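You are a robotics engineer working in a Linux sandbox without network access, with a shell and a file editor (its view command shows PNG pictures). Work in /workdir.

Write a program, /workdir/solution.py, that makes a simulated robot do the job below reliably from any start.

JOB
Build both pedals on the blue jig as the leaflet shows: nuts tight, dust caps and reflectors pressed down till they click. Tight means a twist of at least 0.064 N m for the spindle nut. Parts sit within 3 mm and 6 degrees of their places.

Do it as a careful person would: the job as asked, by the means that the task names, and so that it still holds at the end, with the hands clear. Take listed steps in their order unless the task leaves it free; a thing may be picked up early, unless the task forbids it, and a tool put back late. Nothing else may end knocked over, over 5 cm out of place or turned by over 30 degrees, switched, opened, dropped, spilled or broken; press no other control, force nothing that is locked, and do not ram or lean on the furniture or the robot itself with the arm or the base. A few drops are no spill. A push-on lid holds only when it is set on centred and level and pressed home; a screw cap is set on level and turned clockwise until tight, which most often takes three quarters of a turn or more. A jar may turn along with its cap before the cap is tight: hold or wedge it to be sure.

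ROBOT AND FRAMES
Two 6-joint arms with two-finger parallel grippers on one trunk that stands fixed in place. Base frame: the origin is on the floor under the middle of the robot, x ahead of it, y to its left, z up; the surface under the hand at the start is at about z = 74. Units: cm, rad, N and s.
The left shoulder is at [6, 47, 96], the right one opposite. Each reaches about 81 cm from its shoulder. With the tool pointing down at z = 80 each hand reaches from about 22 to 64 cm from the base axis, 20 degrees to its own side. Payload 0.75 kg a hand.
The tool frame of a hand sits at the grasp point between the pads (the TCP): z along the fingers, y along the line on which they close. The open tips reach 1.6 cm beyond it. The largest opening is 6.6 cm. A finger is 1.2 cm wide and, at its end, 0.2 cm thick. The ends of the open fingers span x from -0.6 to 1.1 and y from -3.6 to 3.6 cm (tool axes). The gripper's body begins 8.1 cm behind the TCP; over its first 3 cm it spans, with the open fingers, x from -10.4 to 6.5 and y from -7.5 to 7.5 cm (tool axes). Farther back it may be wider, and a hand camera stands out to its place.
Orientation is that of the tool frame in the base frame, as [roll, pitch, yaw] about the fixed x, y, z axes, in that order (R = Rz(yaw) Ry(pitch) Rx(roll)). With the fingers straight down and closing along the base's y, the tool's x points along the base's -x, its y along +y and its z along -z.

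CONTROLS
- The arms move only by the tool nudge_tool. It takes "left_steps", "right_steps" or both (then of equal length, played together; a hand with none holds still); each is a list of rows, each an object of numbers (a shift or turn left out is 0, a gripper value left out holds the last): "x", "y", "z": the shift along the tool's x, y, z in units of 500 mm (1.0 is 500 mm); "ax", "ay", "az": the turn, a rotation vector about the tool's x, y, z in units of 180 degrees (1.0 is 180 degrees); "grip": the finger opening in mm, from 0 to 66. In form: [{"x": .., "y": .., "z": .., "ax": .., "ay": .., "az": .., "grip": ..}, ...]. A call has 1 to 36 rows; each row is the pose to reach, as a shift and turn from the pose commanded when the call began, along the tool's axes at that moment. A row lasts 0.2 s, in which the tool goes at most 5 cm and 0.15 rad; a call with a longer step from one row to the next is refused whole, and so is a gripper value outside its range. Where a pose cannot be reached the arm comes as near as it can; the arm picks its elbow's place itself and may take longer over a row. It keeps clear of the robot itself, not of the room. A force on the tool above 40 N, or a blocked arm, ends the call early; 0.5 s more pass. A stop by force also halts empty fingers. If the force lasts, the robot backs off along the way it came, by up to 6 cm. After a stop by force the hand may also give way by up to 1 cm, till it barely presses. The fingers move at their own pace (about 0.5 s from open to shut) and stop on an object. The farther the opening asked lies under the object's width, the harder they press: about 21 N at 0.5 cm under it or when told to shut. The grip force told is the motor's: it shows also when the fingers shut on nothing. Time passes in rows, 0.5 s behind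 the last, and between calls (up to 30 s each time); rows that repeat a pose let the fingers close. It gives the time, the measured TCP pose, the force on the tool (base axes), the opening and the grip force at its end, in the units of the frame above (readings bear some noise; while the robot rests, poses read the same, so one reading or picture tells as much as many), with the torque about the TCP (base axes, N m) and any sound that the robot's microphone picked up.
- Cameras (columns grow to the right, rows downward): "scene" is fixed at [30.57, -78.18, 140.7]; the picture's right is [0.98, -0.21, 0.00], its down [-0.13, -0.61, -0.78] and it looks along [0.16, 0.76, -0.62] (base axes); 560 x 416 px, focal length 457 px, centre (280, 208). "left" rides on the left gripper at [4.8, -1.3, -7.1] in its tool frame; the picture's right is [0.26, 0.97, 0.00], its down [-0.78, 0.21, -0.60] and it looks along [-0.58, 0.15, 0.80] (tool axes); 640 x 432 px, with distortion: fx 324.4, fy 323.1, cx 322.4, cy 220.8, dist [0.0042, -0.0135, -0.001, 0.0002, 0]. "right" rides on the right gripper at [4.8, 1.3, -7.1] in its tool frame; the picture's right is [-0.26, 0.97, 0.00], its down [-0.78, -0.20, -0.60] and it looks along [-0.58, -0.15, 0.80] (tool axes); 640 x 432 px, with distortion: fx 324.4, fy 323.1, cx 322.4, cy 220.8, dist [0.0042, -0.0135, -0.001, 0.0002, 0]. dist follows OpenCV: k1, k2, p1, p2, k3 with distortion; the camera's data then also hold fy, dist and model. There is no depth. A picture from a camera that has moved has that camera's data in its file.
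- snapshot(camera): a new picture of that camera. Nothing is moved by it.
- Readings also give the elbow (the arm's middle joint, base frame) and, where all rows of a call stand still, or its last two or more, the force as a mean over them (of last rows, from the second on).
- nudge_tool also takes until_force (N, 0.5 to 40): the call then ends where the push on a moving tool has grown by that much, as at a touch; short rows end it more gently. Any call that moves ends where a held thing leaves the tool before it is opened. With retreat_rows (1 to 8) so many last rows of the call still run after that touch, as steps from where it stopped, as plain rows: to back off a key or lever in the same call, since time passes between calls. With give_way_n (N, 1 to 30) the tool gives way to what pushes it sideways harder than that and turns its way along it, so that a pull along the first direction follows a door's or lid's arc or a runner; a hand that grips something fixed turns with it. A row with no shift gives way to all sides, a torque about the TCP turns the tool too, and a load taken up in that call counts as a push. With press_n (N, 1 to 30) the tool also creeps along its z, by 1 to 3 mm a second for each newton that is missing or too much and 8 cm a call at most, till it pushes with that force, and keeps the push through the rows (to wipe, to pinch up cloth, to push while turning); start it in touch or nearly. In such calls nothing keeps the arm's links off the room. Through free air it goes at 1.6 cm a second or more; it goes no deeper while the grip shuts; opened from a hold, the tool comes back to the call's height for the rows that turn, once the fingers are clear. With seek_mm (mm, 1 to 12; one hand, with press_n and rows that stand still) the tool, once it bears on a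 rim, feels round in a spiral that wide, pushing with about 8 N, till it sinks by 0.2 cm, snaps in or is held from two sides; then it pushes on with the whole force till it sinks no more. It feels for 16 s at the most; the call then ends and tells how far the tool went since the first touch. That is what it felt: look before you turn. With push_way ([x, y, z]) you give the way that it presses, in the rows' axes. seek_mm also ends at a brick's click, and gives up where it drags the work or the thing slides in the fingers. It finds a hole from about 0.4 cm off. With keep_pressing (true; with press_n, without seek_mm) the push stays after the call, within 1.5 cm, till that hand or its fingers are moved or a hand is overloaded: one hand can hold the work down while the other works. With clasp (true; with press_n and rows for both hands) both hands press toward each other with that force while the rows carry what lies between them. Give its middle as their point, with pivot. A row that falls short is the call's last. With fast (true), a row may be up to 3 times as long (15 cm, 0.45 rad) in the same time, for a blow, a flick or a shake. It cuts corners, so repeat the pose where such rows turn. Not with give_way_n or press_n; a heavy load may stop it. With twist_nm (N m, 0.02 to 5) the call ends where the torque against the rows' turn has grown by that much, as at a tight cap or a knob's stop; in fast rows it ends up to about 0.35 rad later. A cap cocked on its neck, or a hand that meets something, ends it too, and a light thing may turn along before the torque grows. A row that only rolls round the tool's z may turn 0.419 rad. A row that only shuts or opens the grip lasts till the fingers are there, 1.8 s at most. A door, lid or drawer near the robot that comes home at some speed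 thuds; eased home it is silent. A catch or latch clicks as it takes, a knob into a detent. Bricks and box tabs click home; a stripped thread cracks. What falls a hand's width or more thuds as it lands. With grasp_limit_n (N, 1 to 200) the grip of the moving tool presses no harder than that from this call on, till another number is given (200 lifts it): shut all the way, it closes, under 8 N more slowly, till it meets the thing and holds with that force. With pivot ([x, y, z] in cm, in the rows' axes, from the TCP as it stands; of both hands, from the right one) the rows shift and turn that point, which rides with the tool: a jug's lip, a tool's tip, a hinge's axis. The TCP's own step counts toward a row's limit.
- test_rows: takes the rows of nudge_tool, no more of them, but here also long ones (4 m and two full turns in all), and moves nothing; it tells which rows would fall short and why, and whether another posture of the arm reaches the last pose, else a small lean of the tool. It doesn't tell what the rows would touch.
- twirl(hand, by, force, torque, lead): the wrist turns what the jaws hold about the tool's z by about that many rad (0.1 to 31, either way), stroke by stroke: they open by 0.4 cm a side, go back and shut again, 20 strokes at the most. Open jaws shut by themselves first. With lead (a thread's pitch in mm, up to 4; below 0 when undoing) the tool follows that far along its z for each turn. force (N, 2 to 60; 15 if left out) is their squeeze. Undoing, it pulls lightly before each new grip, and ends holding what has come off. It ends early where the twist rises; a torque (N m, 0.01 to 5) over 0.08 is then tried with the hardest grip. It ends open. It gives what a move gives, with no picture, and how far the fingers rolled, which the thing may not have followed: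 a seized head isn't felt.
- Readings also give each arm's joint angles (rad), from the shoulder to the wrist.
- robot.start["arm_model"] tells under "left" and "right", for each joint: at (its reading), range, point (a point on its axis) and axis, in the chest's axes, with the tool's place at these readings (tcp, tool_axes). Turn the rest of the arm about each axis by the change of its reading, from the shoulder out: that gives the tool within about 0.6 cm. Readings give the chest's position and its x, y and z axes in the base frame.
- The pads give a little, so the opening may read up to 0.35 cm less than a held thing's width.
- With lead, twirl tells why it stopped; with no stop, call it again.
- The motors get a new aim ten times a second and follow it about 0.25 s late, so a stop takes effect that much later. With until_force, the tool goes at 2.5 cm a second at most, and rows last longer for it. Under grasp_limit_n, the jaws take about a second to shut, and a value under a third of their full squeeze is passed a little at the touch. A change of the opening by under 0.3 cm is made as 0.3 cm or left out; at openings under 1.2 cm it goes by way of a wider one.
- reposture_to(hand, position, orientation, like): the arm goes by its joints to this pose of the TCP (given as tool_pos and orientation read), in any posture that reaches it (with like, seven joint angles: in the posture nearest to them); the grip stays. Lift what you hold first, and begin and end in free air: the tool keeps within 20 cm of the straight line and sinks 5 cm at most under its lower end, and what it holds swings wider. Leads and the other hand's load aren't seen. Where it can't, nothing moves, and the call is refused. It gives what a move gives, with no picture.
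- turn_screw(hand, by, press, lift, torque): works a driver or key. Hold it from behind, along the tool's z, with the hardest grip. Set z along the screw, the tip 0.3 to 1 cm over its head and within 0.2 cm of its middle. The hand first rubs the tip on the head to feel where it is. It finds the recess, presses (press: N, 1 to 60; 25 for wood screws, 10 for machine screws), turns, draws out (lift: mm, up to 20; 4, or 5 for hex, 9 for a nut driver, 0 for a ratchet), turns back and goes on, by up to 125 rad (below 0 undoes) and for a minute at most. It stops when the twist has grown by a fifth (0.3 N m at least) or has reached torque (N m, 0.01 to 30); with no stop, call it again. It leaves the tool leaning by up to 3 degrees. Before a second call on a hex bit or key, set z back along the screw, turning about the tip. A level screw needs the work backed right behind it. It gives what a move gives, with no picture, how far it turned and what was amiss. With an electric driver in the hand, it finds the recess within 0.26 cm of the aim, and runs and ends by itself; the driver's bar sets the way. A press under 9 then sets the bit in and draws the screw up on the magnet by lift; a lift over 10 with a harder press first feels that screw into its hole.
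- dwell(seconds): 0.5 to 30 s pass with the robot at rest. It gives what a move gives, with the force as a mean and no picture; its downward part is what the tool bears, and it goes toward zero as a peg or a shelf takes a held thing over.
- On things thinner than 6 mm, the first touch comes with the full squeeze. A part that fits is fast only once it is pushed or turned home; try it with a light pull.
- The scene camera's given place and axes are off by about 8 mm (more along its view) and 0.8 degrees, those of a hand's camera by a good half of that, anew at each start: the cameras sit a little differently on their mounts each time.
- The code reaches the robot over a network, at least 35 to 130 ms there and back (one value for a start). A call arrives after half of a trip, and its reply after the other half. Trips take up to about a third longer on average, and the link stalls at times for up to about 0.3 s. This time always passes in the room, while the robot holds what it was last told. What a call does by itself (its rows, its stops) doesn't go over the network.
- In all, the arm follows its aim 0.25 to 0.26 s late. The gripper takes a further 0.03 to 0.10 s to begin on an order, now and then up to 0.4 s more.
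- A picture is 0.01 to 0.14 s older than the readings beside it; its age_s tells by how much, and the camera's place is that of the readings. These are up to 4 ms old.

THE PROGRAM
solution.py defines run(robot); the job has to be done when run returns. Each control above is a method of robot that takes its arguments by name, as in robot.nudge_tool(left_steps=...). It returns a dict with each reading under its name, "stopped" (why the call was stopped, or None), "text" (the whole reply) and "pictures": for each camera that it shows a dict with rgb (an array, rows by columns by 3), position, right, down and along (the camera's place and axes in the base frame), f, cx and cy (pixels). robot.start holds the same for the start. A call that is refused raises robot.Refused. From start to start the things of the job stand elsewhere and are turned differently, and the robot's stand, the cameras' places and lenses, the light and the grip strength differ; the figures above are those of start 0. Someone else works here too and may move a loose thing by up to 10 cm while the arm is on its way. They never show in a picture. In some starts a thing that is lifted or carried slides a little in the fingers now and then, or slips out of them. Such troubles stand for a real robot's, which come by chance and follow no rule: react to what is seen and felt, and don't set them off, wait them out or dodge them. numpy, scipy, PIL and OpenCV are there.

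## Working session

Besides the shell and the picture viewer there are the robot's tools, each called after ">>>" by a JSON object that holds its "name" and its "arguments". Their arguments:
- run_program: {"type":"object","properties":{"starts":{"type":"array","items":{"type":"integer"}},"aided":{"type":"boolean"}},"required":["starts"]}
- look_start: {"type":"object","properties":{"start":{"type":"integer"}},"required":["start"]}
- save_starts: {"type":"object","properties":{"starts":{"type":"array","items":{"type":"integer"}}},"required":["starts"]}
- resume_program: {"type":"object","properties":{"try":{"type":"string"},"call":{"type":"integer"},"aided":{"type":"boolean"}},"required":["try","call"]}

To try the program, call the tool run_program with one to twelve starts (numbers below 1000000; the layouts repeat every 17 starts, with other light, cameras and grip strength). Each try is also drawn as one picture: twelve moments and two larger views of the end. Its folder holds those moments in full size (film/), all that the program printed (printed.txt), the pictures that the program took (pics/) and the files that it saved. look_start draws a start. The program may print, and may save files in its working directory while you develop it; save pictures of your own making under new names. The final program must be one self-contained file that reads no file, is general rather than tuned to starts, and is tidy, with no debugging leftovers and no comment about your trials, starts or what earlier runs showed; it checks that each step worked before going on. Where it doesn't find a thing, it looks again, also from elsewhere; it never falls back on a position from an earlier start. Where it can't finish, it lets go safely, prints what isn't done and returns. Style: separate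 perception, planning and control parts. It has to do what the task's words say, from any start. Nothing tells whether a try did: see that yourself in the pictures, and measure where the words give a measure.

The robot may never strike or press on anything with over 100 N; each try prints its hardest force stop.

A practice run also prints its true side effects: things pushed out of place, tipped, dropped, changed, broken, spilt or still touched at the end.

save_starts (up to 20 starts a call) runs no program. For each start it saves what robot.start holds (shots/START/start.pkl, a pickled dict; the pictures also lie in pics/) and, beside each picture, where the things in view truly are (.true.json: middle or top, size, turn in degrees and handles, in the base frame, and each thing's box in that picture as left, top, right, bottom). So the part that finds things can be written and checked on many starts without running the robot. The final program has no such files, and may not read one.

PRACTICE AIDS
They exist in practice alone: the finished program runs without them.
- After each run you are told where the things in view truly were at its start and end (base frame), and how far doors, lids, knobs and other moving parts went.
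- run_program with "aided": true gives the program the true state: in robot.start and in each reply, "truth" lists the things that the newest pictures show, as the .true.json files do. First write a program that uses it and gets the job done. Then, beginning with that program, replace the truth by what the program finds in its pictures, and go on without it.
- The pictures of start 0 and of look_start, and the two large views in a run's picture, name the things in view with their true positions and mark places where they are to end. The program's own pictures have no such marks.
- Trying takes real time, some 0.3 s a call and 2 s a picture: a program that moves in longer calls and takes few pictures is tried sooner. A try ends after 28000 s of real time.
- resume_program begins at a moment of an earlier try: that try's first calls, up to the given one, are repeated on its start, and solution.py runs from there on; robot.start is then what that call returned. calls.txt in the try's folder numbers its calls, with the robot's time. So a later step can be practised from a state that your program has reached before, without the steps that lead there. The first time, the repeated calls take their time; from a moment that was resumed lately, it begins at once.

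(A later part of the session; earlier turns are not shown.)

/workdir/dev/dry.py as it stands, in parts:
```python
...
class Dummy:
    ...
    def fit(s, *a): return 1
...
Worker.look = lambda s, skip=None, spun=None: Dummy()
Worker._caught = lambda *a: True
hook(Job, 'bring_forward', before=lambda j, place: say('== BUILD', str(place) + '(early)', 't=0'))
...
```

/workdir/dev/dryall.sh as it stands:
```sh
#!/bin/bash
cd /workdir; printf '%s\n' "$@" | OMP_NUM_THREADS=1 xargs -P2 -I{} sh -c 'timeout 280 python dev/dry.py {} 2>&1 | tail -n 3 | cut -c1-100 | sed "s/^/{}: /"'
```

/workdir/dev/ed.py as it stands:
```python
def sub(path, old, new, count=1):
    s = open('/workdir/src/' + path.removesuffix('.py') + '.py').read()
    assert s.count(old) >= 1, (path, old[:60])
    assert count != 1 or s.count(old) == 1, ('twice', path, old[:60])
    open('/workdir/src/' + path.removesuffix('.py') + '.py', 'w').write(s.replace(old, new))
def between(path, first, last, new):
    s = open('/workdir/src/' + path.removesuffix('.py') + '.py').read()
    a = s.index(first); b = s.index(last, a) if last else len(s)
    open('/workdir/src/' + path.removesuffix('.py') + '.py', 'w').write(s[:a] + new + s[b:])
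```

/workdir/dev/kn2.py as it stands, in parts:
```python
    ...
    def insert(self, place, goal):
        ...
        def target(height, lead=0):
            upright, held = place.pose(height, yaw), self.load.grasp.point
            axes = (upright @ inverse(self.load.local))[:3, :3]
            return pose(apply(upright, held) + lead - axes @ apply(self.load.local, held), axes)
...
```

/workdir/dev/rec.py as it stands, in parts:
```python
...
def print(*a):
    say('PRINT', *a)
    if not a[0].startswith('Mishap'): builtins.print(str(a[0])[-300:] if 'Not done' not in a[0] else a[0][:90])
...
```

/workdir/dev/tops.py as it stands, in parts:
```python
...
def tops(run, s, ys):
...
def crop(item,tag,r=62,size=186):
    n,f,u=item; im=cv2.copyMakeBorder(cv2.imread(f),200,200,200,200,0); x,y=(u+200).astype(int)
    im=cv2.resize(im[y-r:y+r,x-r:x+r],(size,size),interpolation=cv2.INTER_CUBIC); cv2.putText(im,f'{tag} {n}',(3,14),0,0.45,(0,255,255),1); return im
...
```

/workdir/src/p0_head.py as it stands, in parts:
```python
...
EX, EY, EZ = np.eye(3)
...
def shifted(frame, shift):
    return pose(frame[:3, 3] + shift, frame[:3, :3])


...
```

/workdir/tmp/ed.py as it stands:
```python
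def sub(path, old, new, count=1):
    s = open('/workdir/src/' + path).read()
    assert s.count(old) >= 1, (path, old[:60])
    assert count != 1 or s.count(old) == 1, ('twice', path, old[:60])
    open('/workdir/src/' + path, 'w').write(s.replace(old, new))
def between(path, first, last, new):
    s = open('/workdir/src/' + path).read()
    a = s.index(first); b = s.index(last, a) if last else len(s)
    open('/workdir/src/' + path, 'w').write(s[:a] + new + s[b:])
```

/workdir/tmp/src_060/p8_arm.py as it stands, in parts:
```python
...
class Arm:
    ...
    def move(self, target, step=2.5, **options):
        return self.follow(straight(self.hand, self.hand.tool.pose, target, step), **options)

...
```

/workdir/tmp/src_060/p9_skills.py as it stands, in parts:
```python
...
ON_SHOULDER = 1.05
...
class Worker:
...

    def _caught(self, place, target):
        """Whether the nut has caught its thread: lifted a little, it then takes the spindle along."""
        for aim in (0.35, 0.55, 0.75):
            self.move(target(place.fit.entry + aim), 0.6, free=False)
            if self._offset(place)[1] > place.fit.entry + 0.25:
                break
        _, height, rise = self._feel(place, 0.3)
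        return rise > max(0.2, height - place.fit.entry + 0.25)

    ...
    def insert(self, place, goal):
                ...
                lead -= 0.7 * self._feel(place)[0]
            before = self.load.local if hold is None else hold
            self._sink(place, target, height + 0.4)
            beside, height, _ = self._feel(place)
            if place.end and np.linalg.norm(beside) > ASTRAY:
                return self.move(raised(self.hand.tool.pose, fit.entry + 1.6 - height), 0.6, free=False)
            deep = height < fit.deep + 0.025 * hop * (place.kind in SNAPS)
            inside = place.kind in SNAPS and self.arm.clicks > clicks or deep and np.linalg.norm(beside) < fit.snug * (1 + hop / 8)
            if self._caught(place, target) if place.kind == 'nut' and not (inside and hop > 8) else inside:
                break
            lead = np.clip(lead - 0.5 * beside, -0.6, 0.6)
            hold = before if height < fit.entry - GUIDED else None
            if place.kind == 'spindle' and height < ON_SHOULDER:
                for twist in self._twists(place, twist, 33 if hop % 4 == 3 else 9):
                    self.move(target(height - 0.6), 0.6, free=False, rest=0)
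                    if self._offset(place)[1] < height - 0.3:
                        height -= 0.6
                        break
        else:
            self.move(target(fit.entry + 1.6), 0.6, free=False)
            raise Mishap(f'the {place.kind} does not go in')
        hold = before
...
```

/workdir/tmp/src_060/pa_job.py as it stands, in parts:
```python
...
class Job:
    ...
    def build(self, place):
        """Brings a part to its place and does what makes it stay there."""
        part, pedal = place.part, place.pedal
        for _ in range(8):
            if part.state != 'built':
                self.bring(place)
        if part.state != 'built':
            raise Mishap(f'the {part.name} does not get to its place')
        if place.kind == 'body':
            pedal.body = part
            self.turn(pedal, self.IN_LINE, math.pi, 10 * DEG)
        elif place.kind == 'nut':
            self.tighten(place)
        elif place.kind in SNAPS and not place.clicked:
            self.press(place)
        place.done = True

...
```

```bash
cd /workdir/dev; python - <<'EOF'
from ed import *
sub('p9_skills', '''    def _caught(self, place, target):
        """Whether the nut has caught its thread: lifted a little, it then takes the spindle along."""
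        for aim in (0.35, 0.55, 0.75):
            self.move(target(place.fit.entry + aim), 0.6, free=False)
''', '''    def _caught(self, place, beside, height):
        """Whether the nut has caught its thread: lifted a little, it then takes the spindle along. It is lifted away
        from the middle, since a nut that slides inward over the rim may knock the washer aside."""
        start = self.hand.tool.pose
        for aim in (0.35, 0.55, 0.75):
            self.move(shifted(start, 1.2 * beside + (place.fit.entry + aim - height) * EZ), 0.6, free=False)
''')
sub('p9_skills', "if self._caught(place, target) if", "if self._caught(place, beside, height) if")
sub('p9_skills', '''            if place.kind == 'spindle' and height < ON_SHOULDER:
''', '''            if place.kind == 'nut':
                self.move(target(fit.entry + 0.8), 0.6, free=False)
            elif place.kind == 'spindle' and height < ON_SHOULDER:
''')
EOF
cd ..; grep "MISHAP\|BUILD\|FIND" runs/061_start301/log.txt | cut -c1-110; grep -h MISHAP runs/061_start3*/log.txt | cut -d' ' -f2- | sort | uniq -c
sed -i 's/^Worker._caught = lambda \*a: True/_cc = Worker._caught; _n = [0]\ndef _fake_caught(*a): _cc(*a); _n[0] += 1; return _n[0] % 3 == 0\nWorker._caught = _fake_caught/' dev/dry.py; OMP_NUM_THREADS=1 dev/dryall.sh 2 7; diff -r tmp/src_060 src
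```

```text
#27 == BUILD the right pedal's spindle t=38 cpu=57
#65 == BUILD the right pedal's seal t=114 cpu=66
#109 == BUILD the right pedal's inner bearing t=176 cpu=75
#155 == BUILD the right pedal's body t=230 cpu=86
#174 MISHAP the body has left the fingers
#175 == BUILD the right pedal's body t=262 cpu=97
#175 FIND body lost [ 43.7 -41.6  80.9] tilt 1 yaw 10
#175 MISHAP neither hand gets there
#177 MISHAP neither hand gets there
#179 MISHAP neither hand gets there
#181 MISHAP neither hand gets there
#183 MISHAP neither hand gets there
#185 MISHAP neither hand gets there
#227 == BUILD the right pedal's outer bearing t=360 cpu=134
#262 == BUILD the right pedal's washer t=409 cpu=144
#289 == BUILD the right pedal's nut t=451 cpu=153
      6 MISHAP neither hand gets there
      1 MISHAP the body has left the fingers
2: Both pedals are built.
7: Both pedals are built.
diff -r tmp/src_060/p9_skills.py src/p9_skills.py
254,255c254,257
<     def _caught(self, place, target):
<         """Whether the nut has caught its thread: lifted a little, it then takes the spindle along."""
---
>     def _caught(self, place, beside, height):
>         """Whether the nut has caught its thread: lifted a little, it then takes the spindle along. It is lifted away
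>         from the middle, since a nut that slides inward over the rim may knock the washer aside."""
>         start = self.hand.tool.pose
257c259
<             self.move(target(place.fit.entry + aim), 0.6, free=False)
---
>             self.move(shifted(start, 1.2 * beside + (place.fit.entry + aim - height) * EZ), 0.6, free=False)
327c329
<             if self._caught(place, target) if place.kind == 'nut' and not (inside and hop > 8) else inside:
---
>             if self._caught(place, beside, height) if place.kind == 'nut' and not (inside and hop > 8) else inside:
331c333,335
<             if place.kind == 'spindle' and height < ON_SHOULDER:
---
>             if place.kind == 'nut':
>                 self.move(target(fit.entry + 0.8), 0.6, free=False)
>             elif place.kind == 'spindle' and height < ON_SHOULDER:
```

```bash
cd /workdir; cp -r src tmp/src_062; cat src/p*.py > solution.py; cp solution.py tmp/solution_062.py; python -c "import solution; print(solution.run)"; grep -c "development only" solution.py
```

```text
<function run at 0x7ff4cb8a3a60>
0
```

>>> {"name": "run_program", "arguments": {"starts": [214,215,216,217,218,219,220,221,222,223,224,225]}}

```text
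start 214: the program ran to its end; ended at 2229 s after 1451 calls; force stops 0; side effects: none; picture: runs/062_start214/film.png
truly, at the start (base frame, cm): pedal spindle middle [54.5, 17.4, 81.7], turned -88.0 degrees; dust seal middle [39.3, 16.9, 76.4], turned -88.0 degrees; inner bearing middle [39.1, 22.7, 76.5], turned -88.0 degrees; pedal body middle [49.5, 12.4, 76.8], turned -176.0 degrees; outer bearing middle [38.9, 28.5, 76.5], turned -88.0 degrees; spindle washer middle [38.7, 34.2, 76.4], turned -88.0 degrees; pedal spindle middle [62.7, -25.7, 81.7], turned -78.0 degrees; dust seal middle [47.9, -29.0, 76.4], turned -78.0 degrees; inner bearing middle [49.1, -34.7, 76.5], turned -78.0 degrees; pedal body middle [67.6, -41.8, 79.8], turned -131.0 degrees; spindle nut middle [46.5, 17.1, 76.6], turned -88.0 degrees; dust cap middle [69.6, 30.8, 75.0], turned -156.0 degrees; pedal reflector middle [46.1, 28.9, 78.5], turned -88.0 degrees; pedal reflector middle [45.8, 34.7, 78.5], turned -88.0 degrees; spindle nut middle [54.9, -27.5, 76.6], turned -78.0 degrees; dust cap middle [38.2, -34.4, 75.0], turned -98.0 degrees
truly, at the end (base frame, cm): pedal body middle [54.0, 2.7, 82.2], turned -88.0 degrees; pedal spindle middle [54.0, -10.8, 81.5], turned -93.0 degrees; dust seal middle [54.0, -10.8, 77.6], turned 177.0 degrees; pedal body middle [54.0, -10.7, 82.2], turned 89.0 degrees; dust cap middle [54.0, 2.7, 87.3], turned 166.0 degrees; pedal reflector middle [53.9, 7.0, 83.4], turned -88.0 degrees; pedal reflector middle [54.2, -1.6, 83.3], turned -88.0 degrees; dust cap middle [54.0, -10.7, 87.3], turned 49.0 degrees; pedal reflector middle [54.1, -6.4, 83.4], turned -91.0 degrees; pedal parts board middle [47.0, 25.7,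 76.2], turned -88.0 degrees; pedal parts board middle [57.4, -35.8, 76.2], turned -78.0 degrees
Both pedals are built.

start 215: the program ran to its end; ended at 2162 s after 1428 calls; force stops 0; side effects: none; picture: runs/062_start215/film.png
truly, at the start (base frame, cm): pedal spindle middle [67.7, 23.3, 81.7], turned -86.0 degrees; dust seal middle [52.5, 22.2, 76.4], turned -86.0 degrees; inner bearing middle [52.1, 28.0, 76.5], turned -86.0 degrees; pedal body middle [40.2, 18.9, 78.4], turned 113.0 degrees; outer bearing middle [51.6, 33.7, 76.5], turned -86.0 degrees; spindle washer middle [51.2, 39.5, 76.4], turned -86.0 degrees; pedal spindle middle [60.4, -14.6, 81.7], turned -95.0 degrees; dust seal middle [45.3, -13.3, 76.4], turned -95.0 degrees; inner bearing middle [44.8, -19.1, 76.5], turned -95.0 degrees; pedal body middle [37.9, -25.2, 78.4], turned 59.0 degrees; spindle washer middle [43.8, -30.6, 76.4], turned -95.0 degrees; spindle nut middle [59.7, 22.7, 76.6], turned -86.0 degrees; dust cap middle [57.2, 48.7, 75.0], turned 86.0 degrees; pedal reflector middle [58.8, 34.5, 78.5], turned -86.0 degrees; pedal reflector middle [58.3, 40.3, 78.5], turned -86.0 degrees; spindle nut middle [52.5, -13.9, 76.6], turned -95.0 degrees
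truly, at the end (base frame, cm): pedal body middle [54.0, 12.9, 82.2], turned -89.0 degrees; pedal body middle [54.0, -0.8, 82.2], turned -90.0 degrees; dust cap middle [54.0, 12.9, 87.3], turned 60.0 degrees; pedal reflector middle [54.1, 8.6, 83.3], turned -89.0 degrees; pedal reflector middle [53.9, 17.1, 83.3], turned -89.0 degrees; dust cap middle [54.0, -0.8, 87.3], turned 72.0 degrees; pedal reflector middle [54.0, 3.5, 83.3], turned -90.0 degrees; pedal reflector middle [54.1, -5.1, 83.3], turned -90.0 degrees
Both pedals are built.

start 216: the program ran to its end; ended at 2199 s after 1502 calls; force stops 0; side effects: none; picture: runs/062_start216/film.png
truly, at the start (base frame, cm): pedal spindle middle [66.4, 22.0, 81.7], turned -94.0 degrees; dust seal middle [51.3, 23.1, 76.4], turned -94.0 degrees; inner bearing middle [51.6, 28.9, 76.5], turned -94.0 degrees; pedal body middle [66.9, 9.4, 78.4], turned 59.0 degrees; outer bearing middle [52.0, 34.7, 76.5], turned -94.0 degrees; spindle washer middle [52.4, 40.4, 76.4], turned -94.0 degrees; pedal spindle middle [60.9, -20.8, 81.7], turned -103.0 degrees; dust seal middle [46.0, -17.4, 76.4], turned -103.0 degrees; inner bearing middle [44.8, -23.1, 76.5], turned -103.0 degrees; pedal body middle [43.5, -41.8, 78.4], turned 11.0 degrees; outer bearing middle [43.5, -28.7, 76.5], turned -103.0 degrees; spindle washer middle [42.2, -34.4, 76.4], turned -103.0 degrees; spindle nut middle [58.4, 22.6, 76.6], turned -94.0 degrees; dust cap middle [48.5, 13.1, 75.0], turned 47.0 degrees; pedal reflector middle [59.2, 34.4, 78.5], turned -94.0 degrees; pedal reflector middle [59.6, 40.2, 78.5], turned -94.0 degrees
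truly, at the end (base frame, cm): pedal body middle [54.1, 7.7, 82.2], turned 91.0 degrees; pedal body middle [54.0, -5.7, 82.2], turned -88.0 degrees; dust cap middle [54.1, 7.7, 87.3], turned 32.0 degrees; pedal reflector middle [54.1, 3.4, 83.4], turned -89.0 degrees; pedal reflector middle [54.0, 12.0, 83.3], turned -89.0 degrees; dust cap middle [54.0, -5.7, 87.3], turned 123.0 degrees; pedal reflector middle [53.9, -1.4, 83.3], turned -88.0 degrees; pedal parts board middle [51.9, -27.8, 76.2], turned -103.0 degrees
Both pedals are built.

start 217: the program ran to its end; ended at 2259 s after 1572 calls; force stops 0; side effects: none; picture: runs/062_start217/film.png
truly, at the start (base frame, cm): pedal spindle middle [65.7, 22.0, 81.7], turned -91.0 degrees; dust seal middle [50.5, 22.2, 76.4], turned -91.0 degrees; inner bearing middle [50.6, 28.0, 76.5], turned -91.0 degrees; pedal body middle [63.4, 10.0, 78.4], turned 125.0 degrees; outer bearing middle [50.6, 33.8, 76.5], turned -91.0 degrees; spindle washer middle [50.7, 39.6, 76.4], turned -91.0 degrees; pedal spindle middle [64.9, -19.4, 81.7], turned -88.0 degrees; dust seal middle [49.7, -19.9, 76.4], turned -88.0 degrees; inner bearing middle [49.9, -25.7, 76.5], turned -88.0 degrees; pedal body middle [69.0, -3.7, 78.4], turned 126.0 degrees; spindle nut middle [57.7, 22.1, 76.6], turned -91.0 degrees; dust cap middle [45.0, 7.7, 75.0], turned 85.0 degrees; pedal reflector middle [57.8, 33.9, 78.5], turned -91.0 degrees; pedal reflector middle [57.9, 39.7, 78.5], turned -91.0 degrees; spindle nut middle [56.9, -19.6, 76.6], turned -88.0 degrees; dust cap middle [38.7, -13.0, 75.0], turned 96.0 degrees
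truly, at the end (base frame, cm): pedal body middle [54.0, 7.8, 82.2], turned 92.0 degrees; pedal body middle [54.0, -5.8, 82.2], turned 88.0 degrees; dust cap middle [54.0, 7.8, 87.3], turned -133.0 degrees; pedal reflector middle [54.2, 3.5, 83.4], turned -88.0 degrees; pedal reflector middle [53.9, 12.1, 83.3], turned -88.0 degrees
Both pedals are built.

start 218: the program ran to its end; ended at 2445 s after 1623 calls; force stops 0; side effects: none; picture: runs/062_start218/film.png
truly, at the start (base frame, cm): pedal spindle middle [63.8, 10.3, 81.7], turned -100.0 degrees; dust seal middle [48.8, 12.8, 76.4], turned -100.0 degrees; inner bearing middle [49.8, 18.5, 76.5], turned -100.0 degrees; pedal body middle [37.6, 21.6, 78.4], turned -54.0 degrees; outer bearing middle [50.8, 24.2, 76.5], turned -100.0 degrees; spindle washer middle [51.7, 30.0, 76.4], turned -100.0 degrees; pedal spindle middle [52.9, -21.1, 81.7], turned -91.0 degrees; dust seal middle [37.7, -20.8, 76.4], turned -91.0 degrees; inner bearing middle [37.6, -26.6, 76.5], turned -91.0 degrees; pedal body middle [60.6, -6.0, 78.4], turned -142.0 degrees; outer bearing middle [37.4, -32.4, 76.5], turned -91.0 degrees; spindle washer middle [37.3, -38.2, 76.4], turned -91.0 degrees; spindle nut middle [55.9, 11.6, 76.6], turned -100.0 degrees; dust cap middle [38.9, 4.3, 75.0], turned -10.0 degrees; pedal reflector middle [57.9, 23.2, 78.5], turned -100.0 degrees; pedal reflector middle [58.9, 29.0, 78.5], turned -100.0 degrees
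truly, at the end (base frame, cm): pedal body middle [54.0, 2.8, 82.2], turned 88.0 degrees; pedal body middle [54.0, -10.7, 82.2], turned -91.0 degrees; dust cap middle [54.0, 2.8, 87.3], turned 15.0 degrees; pedal reflector middle [53.9, -1.5, 83.3], turned -92.0 degrees; pedal reflector middle [54.2, 7.1, 83.3], turned -92.0 degrees; dust cap middle [54.0, -10.7, 87.3], turned -25.0 degrees; pedal reflector middle [54.1, -6.4, 83.3], turned -91.0 degrees; pedal reflector middle [53.9, -15.0, 83.3], turned -91.0 degrees; pedal parts board middle [45.5, -29.7, 76.2], turned -92.0 degrees
Both pedals are built.

start 219: the program ran to its end; ended at 2415 s after 1554 calls; force stops 0; side effects: none; picture: runs/062_start219/film.png
truly, at the start (base frame, cm): pedal spindle middle [68.1, 27.0, 81.7], turned -65.0 degrees; dust seal middle [54.4, 20.5, 76.4], turned -65.0 degrees; inner bearing middle [51.9, 25.8, 76.5], turned -65.0 degrees; pedal body middle [38.2, 32.7, 75.1], turned 116.0 degrees; outer bearing middle [49.4, 31.0, 76.5], turned -65.0 degrees; spindle washer middle [46.9, 36.3, 76.4], turned -65.0 degrees; pedal spindle middle [57.8, -22.1, 81.7], turned -91.0 degrees; dust seal middle [42.6, -21.9, 76.4], turned -91.0 degrees; inner bearing middle [42.5, -27.7, 76.5], turned -91.0 degrees; pedal body middle [69.8, -28.4, 78.4], turned 91.0 degrees; outer bearing middle [42.4, -33.5, 76.5], turned -91.0 degrees; spindle washer middle [42.3, -39.3, 76.4], turned -91.0 degrees; spindle nut middle [60.9, 23.6, 76.6], turned -65.0 degrees; dust cap middle [63.4, 30.0, 76.4], turned -9.0 degrees; pedal reflector middle [55.8, 34.3, 78.5], turned -65.0 degrees; pedal reflector middle [53.4, 39.5, 78.5], turned -65.0 degrees
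truly, at the end (base frame, cm): pedal body middle [54.0, 7.8, 82.2], turned -88.0 degrees; pedal body middle [54.0, -5.8, 82.2], turned 90.0 degrees; dust cap middle [54.0, 7.8, 87.3], turned -87.0 degrees; pedal reflector middle [54.1, 3.5, 83.4], turned -88.0 degrees; pedal reflector middle [53.9, 12.1, 83.3], turned -88.0 degrees; dust cap middle [54.0, -5.8, 87.3], turned 45.0 degrees; pedal reflector middle [54.0, -1.5, 83.3], turned -90.0 degrees; pedal parts board middle [50.5, -30.8, 76.2], turned -91.0 degrees
Mishap: the body does not go in.
Both pedals are built.

start 220: the program ran to its end; ended at 2722 s after 1677 calls; force stops 0; side effects: none; picture: runs/062_start220/film.png
truly, at the start (base frame, cm): pedal spindle middle [51.4, 19.1, 81.7], turned -107.0 degrees; dust seal middle [36.8, 23.5, 76.4], turned -107.0 degrees; inner bearing middle [38.4, 29.0, 76.5], turned -107.0 degrees; pedal body middle [37.1, 48.6, 78.4], turned -151.0 degrees; outer bearing middle [40.1, 34.6, 76.5], turned -107.0 degrees; spindle washer middle [41.7, 40.1, 76.4], turned -107.0 degrees; pedal spindle middle [62.1, -14.7, 81.7], turned -85.0 degrees; dust seal middle [47.0, -16.1, 76.4], turned -85.0 degrees; inner bearing middle [47.5, -21.9, 76.5], turned -85.0 degrees; pedal body middle [63.5, -39.7, 78.4], turned 35.0 degrees; outer bearing middle [48.0, -27.6, 76.5], turned -85.0 degrees; spindle nut middle [43.7, 21.4, 76.6], turned -107.0 degrees; dust cap middle [59.6, 44.4, 75.0], turned 101.0 degrees; pedal reflector middle [47.0, 32.7, 78.5], turned -107.0 degrees; pedal reflector middle [48.7, 38.3, 78.5], turned -107.0 degrees; spindle nut middle [54.2, -15.5, 76.6], turned -85.0 degrees
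truly, at the end (base frame, cm): pedal spindle middle [54.0, 7.8, 81.5], turned -90.0 degrees; pedal body middle [54.1, 7.7, 82.2], turned -91.0 degrees; outer bearing middle [54.1, 7.7, 86.4], turned -85.0 degrees; spindle washer middle [54.1, 7.7, 86.7], turned 128.0 degrees; pedal body middle [54.0, -5.9, 82.2], turned -92.0 degrees; spindle nut middle [54.0, 7.8, 87.2], turned 151.0 degrees; dust cap middle [37.0, 8.5, 75.3], turned -19.0 degrees; pedal reflector middle [46.9, 32.7, 78.5], turned -107.0 degrees; pedal reflector middle [48.6, 38.3, 78.5], turned -107.0 degrees; dust cap middle [54.0, -5.9, 87.3], turned -120.0 degrees; pedal reflector middle [54.2, -1.6, 83.4], turned -92.0 degrees; pedal reflector middle [53.9, -10.2, 83.3], turned -92.0 degrees; pedal parts board middle [46.8, 29.6, 76.2], turned -107.0 degrees
Mishap: the cap has left the fingers.
Mishap: neither hand gets there.
Mishap: neither hand gets there.
Mishap: neither hand gets there.
Mishap: neither hand gets there.
Mishap: neither hand gets there.
Mishap: neither hand gets there.
Mishap: neither hand gets there.
Mishap: neither hand gets there.
Mishap: neither hand gets there.
Mishap: neither hand gets there.
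Mishap: neither hand gets there.
Not done: the left pedal's cap, the left pedal's reflector, the left pedal's reflector.

start 221: the program ran to its end; ended at 2170 s after 1456 calls; force stops 0; side effects: none; picture: runs/062_start221/film.png
truly, at the start (base frame, cm): pedal spindle middle [50.8, 17.9, 81.7], turned -96.0 degrees; dust seal middle [35.7, 19.4, 76.4], turned -96.0 degrees; inner bearing middle [36.3, 25.1, 76.5], turned -96.0 degrees; pedal body middle [55.4, 38.2, 79.8], turned -166.0 degrees; outer bearing middle [36.8, 30.9, 76.5], turned -96.0 degrees; spindle washer middle [37.4, 36.7, 76.4], turned -96.0 degrees; pedal spindle middle [64.0, -16.2, 81.7], turned -88.0 degrees; dust seal middle [48.8, -16.8, 76.4], turned -88.0 degrees; inner bearing middle [49.0, -22.6, 76.5], turned -88.0 degrees; pedal body middle [43.6, -5.1, 78.4], turned 61.0 degrees; outer bearing middle [49.2, -28.4, 76.5], turned -88.0 degrees; spindle washer middle [49.4, -34.2, 76.4], turned -88.0 degrees; spindle nut middle [42.9, 18.7, 76.6], turned -96.0 degrees; dust cap middle [45.2, 44.1, 75.0], turned 4.0 degrees; pedal reflector middle [44.0, 30.4, 78.5], turned -96.0 degrees; pedal reflector middle [44.6, 36.2, 78.5], turned -96.0 degrees
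truly, at the end (base frame, cm): pedal body middle [54.0, 7.8, 82.2], turned 91.0 degrees; pedal body middle [54.0, -5.8, 82.2], turned -90.0 degrees; dust cap middle [54.0, 7.8, 87.3], turned 70.0 degrees; pedal reflector middle [54.0, 12.1, 83.3], turned -89.0 degrees; pedal reflector middle [54.1, 3.5, 83.3], turned -89.0 degrees; dust cap middle [54.0, -5.8, 87.3], turned -180.0 degrees; pedal reflector middle [54.0, -10.1, 83.3], turned -90.0 degrees; pedal reflector middle [54.0, -1.5, 83.4], turned -90.0 degrees; pedal parts board middle [44.4, 27.4, 76.2], turned -95.0 degrees
Mishap: the body has left the fingers.
Mishap: the cap is no longer there.
Both pedals are built.

start 222: the program ran to its end; ended at 2181 s after 1383 calls; force stops 0; side effects: none; picture: runs/062_start222/film.png
truly, at the start (base frame, cm): pedal spindle middle [68.1, 23.3, 81.7], turned -74.0 degrees; dust seal middle [53.5, 19.2, 76.4], turned -74.0 degrees; inner bearing middle [51.9, 24.8, 76.5], turned -74.0 degrees; pedal body middle [38.6, 30.1, 78.4], turned -2.0 degrees; outer bearing middle [50.4, 30.4, 76.5], turned -74.0 degrees; spindle washer middle [48.8, 36.0, 76.4], turned -74.0 degrees; pedal spindle middle [63.8, -21.8, 81.7], turned -93.0 degrees; dust seal middle [48.6, -20.9, 76.4], turned -93.0 degrees; inner bearing middle [48.2, -26.7, 76.5], turned -93.0 degrees; pedal body middle [38.2, -9.6, 78.4], turned -80.0 degrees; outer bearing middle [47.9, -32.5, 76.5], turned -93.0 degrees; spindle washer middle [47.5, -38.3, 76.4], turned -93.0 degrees; spindle nut middle [60.4, 21.2, 76.6], turned -74.0 degrees; dust cap middle [45.0, 5.4, 75.0], turned 13.0 degrees; pedal reflector middle [57.2, 32.5, 78.5], turned -74.0 degrees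; pedal reflector middle [55.7, 38.1, 78.5], turned -74.0 degrees
truly, at the end (base frame, cm): pedal body middle [54.0, 7.8, 82.2], turned 90.0 degrees; pedal spindle middle [54.0, -5.8, 81.5], turned -93.0 degrees; pedal body middle [54.0, -5.8, 82.2], turned 87.0 degrees; dust cap middle [54.0, 7.8, 87.3], turned -68.0 degrees; pedal reflector middle [54.0, 3.5, 83.3], turned -90.0 degrees; pedal reflector middle [54.0, 12.1, 83.3], turned -90.0 degrees; dust cap middle [54.0, -5.8, 87.3], turned -1.0 degrees; pedal reflector middle [53.8, -10.1, 83.3], turned -93.0 degrees; pedal parts board middle [56.0, -30.1, 76.2], turned -94.0 degrees
Both pedals are built.

start 223: the program ran to its end; ended at 2316 s after 1589 calls; force stops 0; side effects: none; picture: runs/062_start223/film.png
truly, at the start (base frame, cm): pedal spindle middle [60.6, 19.7, 81.7], turned -83.0 degrees; dust seal middle [45.5, 17.9, 76.4], turned -83.0 degrees; inner bearing middle [44.8, 23.7, 76.5], turned -83.0 degrees; pedal body middle [48.7, 10.3, 78.4], turned 106.0 degrees; spindle washer middle [43.5, 35.2, 76.4], turned -83.0 degrees; pedal spindle middle [62.2, -18.8, 81.7], turned -84.0 degrees; dust seal middle [47.1, -20.5, 76.4], turned -84.0 degrees; inner bearing middle [47.8, -26.2, 76.5], turned -84.0 degrees; pedal body middle [39.5, -9.9, 78.4], turned 33.0 degrees; outer bearing middle [48.4, -32.0, 76.5], turned -84.0 degrees; spindle washer middle [49.0, -37.8, 76.4], turned -84.0 degrees; spindle nut middle [52.6, 18.8, 76.6], turned -83.0 degrees; dust cap middle [65.6, 7.1, 75.0], turned -22.0 degrees; pedal reflector middle [51.3, 30.5, 78.5], turned -83.0 degrees; pedal reflector middle [50.6, 36.2, 78.5], turned -83.0 degrees; spindle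 nut middle [54.3, -19.7, 76.6], turned -84.0 degrees
truly, at the end (base frame, cm): pedal body middle [54.0, 7.7, 82.2], turned 87.0 degrees; pedal body middle [54.0, -5.8, 82.2], turned 90.0 degrees; dust cap middle [54.0, 7.7, 87.3], turned -51.0 degrees; pedal reflector middle [54.2, 12.0, 83.3], turned -93.0 degrees; pedal reflector middle [53.8, 3.5, 83.3], turned -93.0 degrees; dust cap middle [54.0, -5.8, 87.3], turned 71.0 degrees; pedal reflector middle [54.0, -1.5, 83.4], turned -90.0 degrees; pedal reflector middle [54.0, -10.1, 83.4], turned -90.0 degrees; pedal parts board middle [52.4, 27.4, 76.2], turned -83.0 degrees; pedal parts board middle [55.9, -28.1, 76.2], turned -84.0 degrees
Mishap: no grasp takes the cap to its place.
Both pedals are built.

start 224: the program ran to its end; ended at 2367 s after 1591 calls; force stops 0; side effects: none; picture: runs/062_start224/film.png
truly, at the start (base frame, cm): pedal spindle middle [67.4, 22.5, 81.7], turned -70.0 degrees; dust seal middle [53.1, 17.3, 76.4], turned -70.0 degrees; inner bearing middle [51.1, 22.8, 76.5], turned -70.0 degrees; pedal body middle [63.3, 0.9, 78.4], turned -170.0 degrees; outer bearing middle [49.1, 28.3, 76.5], turned -70.0 degrees; spindle washer middle [47.2, 33.7, 76.4], turned -70.0 degrees; pedal spindle middle [58.8, -20.4, 81.7], turned -87.0 degrees; dust seal middle [43.6, -21.1, 76.4], turned -87.0 degrees; inner bearing middle [43.9, -26.9, 76.5], turned -87.0 degrees; pedal body middle [45.6, -48.9, 78.4], turned 145.0 degrees; outer bearing middle [44.2, -32.7, 76.5], turned -87.0 degrees; spindle washer middle [44.5, -38.5, 76.4], turned -87.0 degrees; spindle nut middle [59.8, 19.8, 76.6], turned -70.0 degrees; dust cap middle [38.8, 36.1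, 75.0], turned 31.0 degrees; pedal reflector middle [55.9, 30.9, 78.5], turned -70.0 degrees; pedal reflector middle [53.9, 36.3, 78.5], turned -70.0 degrees
truly, at the end (base frame, cm): pedal body middle [54.0, 2.8, 82.2], turned 88.0 degrees; pedal body middle [54.0, -10.8, 82.2], turned 88.0 degrees; dust cap middle [54.0, 2.8, 87.3], turned 119.0 degrees; pedal reflector middle [53.9, -1.5, 83.4], turned -92.0 degrees; pedal reflector middle [54.2, 7.1, 83.3], turned -92.0 degrees; pedal parts board middle [52.0, -29.6, 76.2], turned -87.0 degrees
Both pedals are built.

start 225: the program ran to its end; ended at 2094 s after 1417 calls; force stops 0; side effects: none; picture: runs/062_start225/film.png
truly, at the start (base frame, cm): pedal spindle middle [57.6, 22.6, 81.7], turned -105.0 degrees; dust seal middle [43.0, 26.5, 76.4], turned -105.0 degrees; inner bearing middle [44.5, 32.1, 76.5], turned -105.0 degrees; pedal body middle [67.6, 4.1, 78.4], turned 121.0 degrees; outer bearing middle [46.0, 37.7, 76.5], turned -105.0 degrees; spindle washer middle [47.5, 43.3, 76.4], turned -105.0 degrees; pedal spindle middle [64.0, -19.2, 81.7], turned -101.0 degrees; dust seal middle [49.0, -16.4, 76.4], turned -101.0 degrees; inner bearing middle [47.9, -22.1, 76.5], turned -101.0 degrees; pedal body middle [64.2, -34.1, 79.8], turned 47.0 degrees; outer bearing middle [46.9, -27.8, 76.5], turned -101.0 degrees; spindle washer middle [45.8, -33.5, 76.4], turned -101.0 degrees; spindle nut middle [49.9, 24.7, 76.6], turned -105.0 degrees; dust cap middle [38.5, 13.1, 75.0], turned 104.0 degrees; pedal reflector middle [53.0, 36.1, 78.5], turned -105.0 degrees; pedal reflector middle [54.5, 41.7, 78.5], turned -105.0 degrees
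truly, at the end (base frame, cm): pedal body middle [54.1, 7.7, 82.2], turned -91.0 degrees; pedal body middle [54.0, -5.8, 82.2], turned -89.0 degrees; dust cap middle [54.0, 7.7, 87.3], turned -29.0 degrees; pedal reflector middle [54.1, 12.0, 83.3], turned -91.0 degrees; pedal reflector middle [53.9, 3.4, 83.4], turned -91.0 degrees; dust cap middle [54.0, -5.8, 87.3], turned -113.0 degrees; pedal reflector middle [54.1, -10.1, 83.3], turned -89.0 degrees; pedal parts board middle [53.1, 32.9, 76.2], turned -105.0 degrees
Both pedals are built.
```

```bash
cd /workdir; cmp solution.py tmp/solution_062.py && echo same; cat dev/tops.py; ls runs/062_start217 runs/062_start217/pics | head -80
```

```text
same
import glob, cv2, numpy as np, os, re, json, sys
def tops(run, s, ys):
    out={0:[],1:[]}
    for f in sorted(glob.glob(f'/workdir/runs/{run}_start{s}/pics/*.json'), key=lambda f:int(re.match(r'\d+',os.path.basename(f)).group())):
        j=json.load(open(f)); j=j.get('camera',j) if isinstance(j.get('camera'),dict) else j
        p,a=np.array(j['position']),np.array(j['along'])
        for k,y in enumerate(ys):
            c=np.array([54,y,82.2]); d=(c-p)@a; off=np.linalg.norm(c-p-d*a)
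            if 17.5<d<30 and off<2.6 and a[2]<-0.85:
                t=np.array([54,y,86.8])-p; u=np.array([t@np.array(j['right']),t@np.array(j['down'])])/(t@a)*324+[322,221]
                out[k].append((int(re.match(r'\d+',os.path.basename(f)).group()),f[:-5]+'.png',u))
    return out
def crop(item,tag,r=62,size=186):
    n,f,u=item; im=cv2.copyMakeBorder(cv2.imread(f),200,200,200,200,0); x,y=(u+200).astype(int)
    im=cv2.resize(im[y-r:y+r,x-r:x+r],(size,size),interpolation=cv2.INTER_CUBIC); cv2.putText(im,f'{tag} {n}',(3,14),0,0.45,(0,255,255),1); return im
YS={207:(2.8,-10.8),212:(-2.2,-15.8)}
if __name__=='__main__':
    for s in range(202,214): print(s,{k:[i[0] for i in v] for k,v in tops('060',s,YS.get(s,(7.8,-5.8))).items()})
runs/062_start217:
calls.txt
film
film.png
pics
printed.txt
solution.py

runs/062_start217/pics:
000_left.json
000_left.png
000_right.json
000_right.png
000_scene.json
000_scene.png
005_left.json
005_left.png
008_left.json
008_left.png
010_left.json
010_left.png
012_left.json
012_left.png
015_left.json
015_left.png
017_left.json
017_left.png
021_right.json
021_right.png
024_right.json
024_right.png
026_right.json
026_right.png
028_right.json
028_right.png
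031_right.json
031_right.png
033_right.json
033_right.png
037_left.json
037_left.png
040_left.json
040_left.png
042_left.json
042_left.png
048_left.json
048_left.png
051_left.json
051_left.png
054_left.json
054_left.png
056_left.json
056_left.png
058_left.json
058_left.png
063_left.json
063_left.png
067_left.json
067_left.png
071_right.json
071_right.png
074_right.json
074_right.png
076_right.json
076_right.png
080_right.json
080_right.png
086_right.json
086_right.png
089_right.json
089_right.png
091_right.json
091_right.png
093_right.json
093_right.png
1018_right.json
1018_right.png
1020_right.json
1020_right.png
1022_right.json
```

```bash
cd /workdir; cat runs/062_start220/printed.txt | head -60; cat dev/seq.py
```

```text
Mishap: the cap has left the fingers.
Mishap: neither hand gets there.
Mishap: neither hand gets there.
Mishap: neither hand gets there.
Mishap: neither hand gets there.
Mishap: neither hand gets there.
Mishap: neither hand gets there.
Mishap: neither hand gets there.
Mishap: neither hand gets there.
Mishap: neither hand gets there.
Mishap: neither hand gets there.
Mishap: neither hand gets there.
Not done: the left pedal's cap, the left pedal's reflector, the left pedal's reflector.
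import sys; sys.path.insert(0,'/workdir/dev')
from tops import *
def seq(run,s,y,lo,hi,maxd=30):
    out=[]
    for f in sorted(glob.glob(f'/workdir/runs/{run}_start{s}/pics/*.json'), key=lambda f:int(re.match(r'\d+',os.path.basename(f)).group())):
        n=int(re.match(r'\d+',os.path.basename(f)).group())
        if lo<=n<=hi and 'scene' not in f:
            j=json.load(open(f)); p,a=np.array(j['position']),np.array(j['along']); t=np.array([54,y,86.8])-p
            u=np.array([t@np.array(j['right']),t@np.array(j['down'])])/(t@a)*324+[322,221]
            if 0<t@a<maxd and 0<u[0]<640 and 0<u[1]<432: out.append(((n,f[:-5]+'.png',u),t@a))
    return out
def sheet(items,cols=6,size=220,path='/workdir/tmp/a.png',half=2.6):
    tl=[crop(i,'',int(half*324/d),size) for i,d in items]; tl+=[0*tl[0]]*(-len(tl)%cols)
    cv2.imwrite(path,np.vstack([np.hstack(tl[k:k+cols]) for k in range(0,len(tl),cols)]))
```

```bash
cd /workdir; cat > dev/chk062.py <<'E'
import sys; sys.path.insert(0,'/workdir/dev')
from tops import *
Y={214:(2.8,-10.8),218:(2.8,-10.8),224:(2.8,-10.8),215:(12.9,-0.8)}
T={s:tops('062',s,Y.get(s,(7.8,-5.8))) for s in range(214,226)}
for s,t in T.items(): print(s,{k:[i[0] for i in v] for k,v in t.items()})
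# last top view of each pedal
tl=[]
for s,t in T.items():
    for k in (0,1):
        tl.append(crop(t[k][-1],f'{s}{"LR"[k]}',110,260) if t[k] else np.zeros((260,260,3),np.uint8))
cv2.imwrite('/workdir/tmp/a.png',np.vstack([np.hstack(tl[k:k+6]) for k in range(0,24,6)]))
E
python3 dev/chk062.py
```

```text
214 {0: [663, 859, 1474], 1: [503, 505, 569, 571, 880, 939, 1126, 1198, 1200, 1202, 1502]}
215 {0: [666, 869, 1163, 1467], 1: [940, 1142, 1210, 1212, 1478]}
216 {0: [709, 915, 1541], 1: [455, 457, 459, 1006, 1216, 1282, 1560]}
217 {0: [642, 899, 1588], 1: [969, 1018, 1200, 1615]}
218 {0: [577, 706, 979, 1332, 1334, 1665], 1: [1056, 1101, 1311, 1376, 1378, 1387, 1676]}
219 {0: [329, 332, 334, 337, 340, 343, 346, 350, 353, 356, 359, 363, 367, 371, 374, 377, 381, 385, 390, 395, 398, 733, 918, 1598], 1: [994, 1042, 1279, 1615]}
220 {0: [649, 834, 1218, 1722], 1: [928, 1132, 1544, 1546, 1566, 1732]}
221 {0: [643, 877, 1154, 1488], 1: [952, 1135, 1499, 1514]}
222 {0: [665, 849, 1110, 1406], 1: [927, 1087, 1431]}
223 {0: [683, 955, 1295, 1614], 1: [1026, 1275, 1624]}
224 {0: [772, 965, 1610], 1: [1039, 1268, 1641]}
225 {0: [505, 621, 824, 1103, 1430], 1: [910, 1083, 1152, 1457]}
```

View /workdir/tmp/a.png

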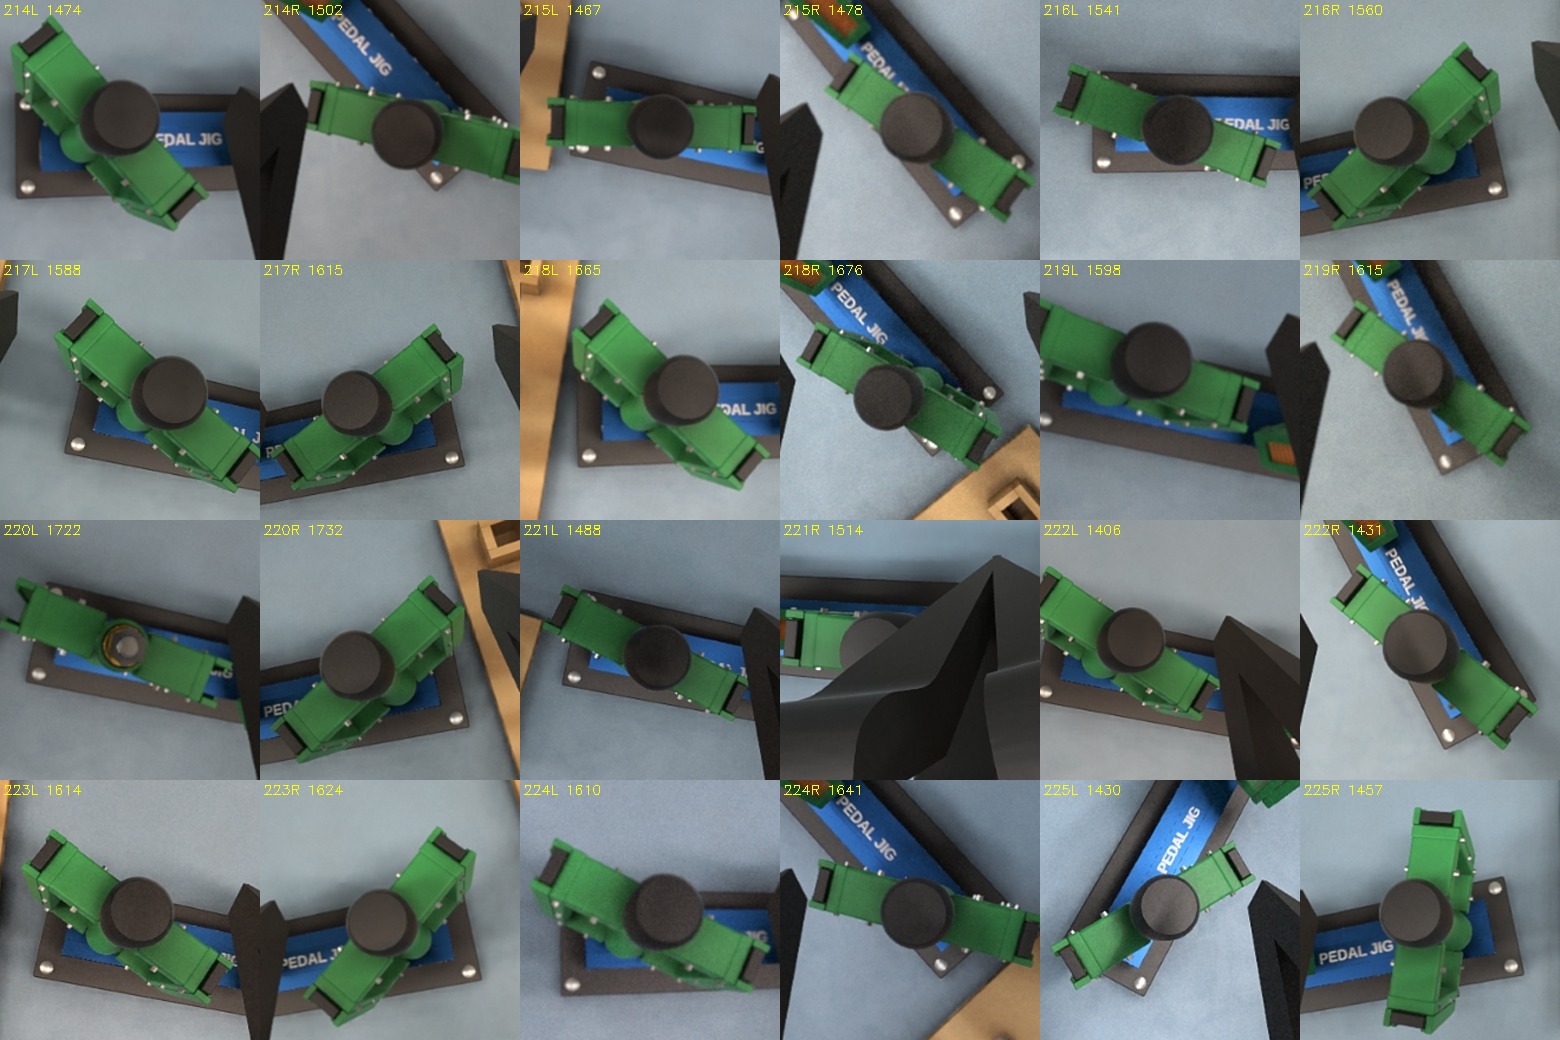

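```bash
cd /workdir; cat > dev/chk062b.py <<'E'
import sys; sys.path.insert(0,'/workdir/dev')
from tops import *
Y={214:(2.8,-10.8),218:(2.8,-10.8),224:(2.8,-10.8),215:(12.9,-0.8)}
P={214:((663,859),(880,1126)),215:((666,869),(940,1142)),216:((709,915),(1006,1216)),217:((642,899),(969,1200)),
218:((706,979),(1056,1311)),219:((733,918),(994,1279)),220:((649,834),(928,1132)),221:((643,877),(952,1135)),
222:((665,849),(927,1087)),223:((683,955),(1026,1275)),224:((772,965),(1039,1268)),225:((621,824),(910,1083))}
tl=[]
for s,pp in P.items():
    t=tops('062',s,Y.get(s,(7.8,-5.8)))
    for k in (0,1):
        d={i[0]:i for i in t[k]}
        for n in pp[k]: tl.append(crop(d[n],f'{s}{"LR"[k]}',48,195))
cv2.imwrite('/workdir/tmp/a.png',np.vstack([np.hstack(tl[k:k+8]) for k in range(0,48,8)]))
fs=['214/pics/1502_right.png','221/pics/1499_right.png','222/pics/1406_left.png','224/pics/1641_right.png']
ims=[]
for f in fs:
    s,_,n=f.split('/'); g=glob.glob(f'/workdir/runs/062_start{s}/pics/{n.split("_")[0]}_*.png')[0]
    im=cv2.imread(g); cv2.putText(im,s,(5,20),0,0.7,(0,255,255),2); ims.append(im)
cv2.imwrite('/workdir/tmp/b.png',np.vstack([np.hstack(ims[:2]),np.hstack(ims[2:])]))
E
python3 dev/chk062b.py
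```

```text
(no output)
```

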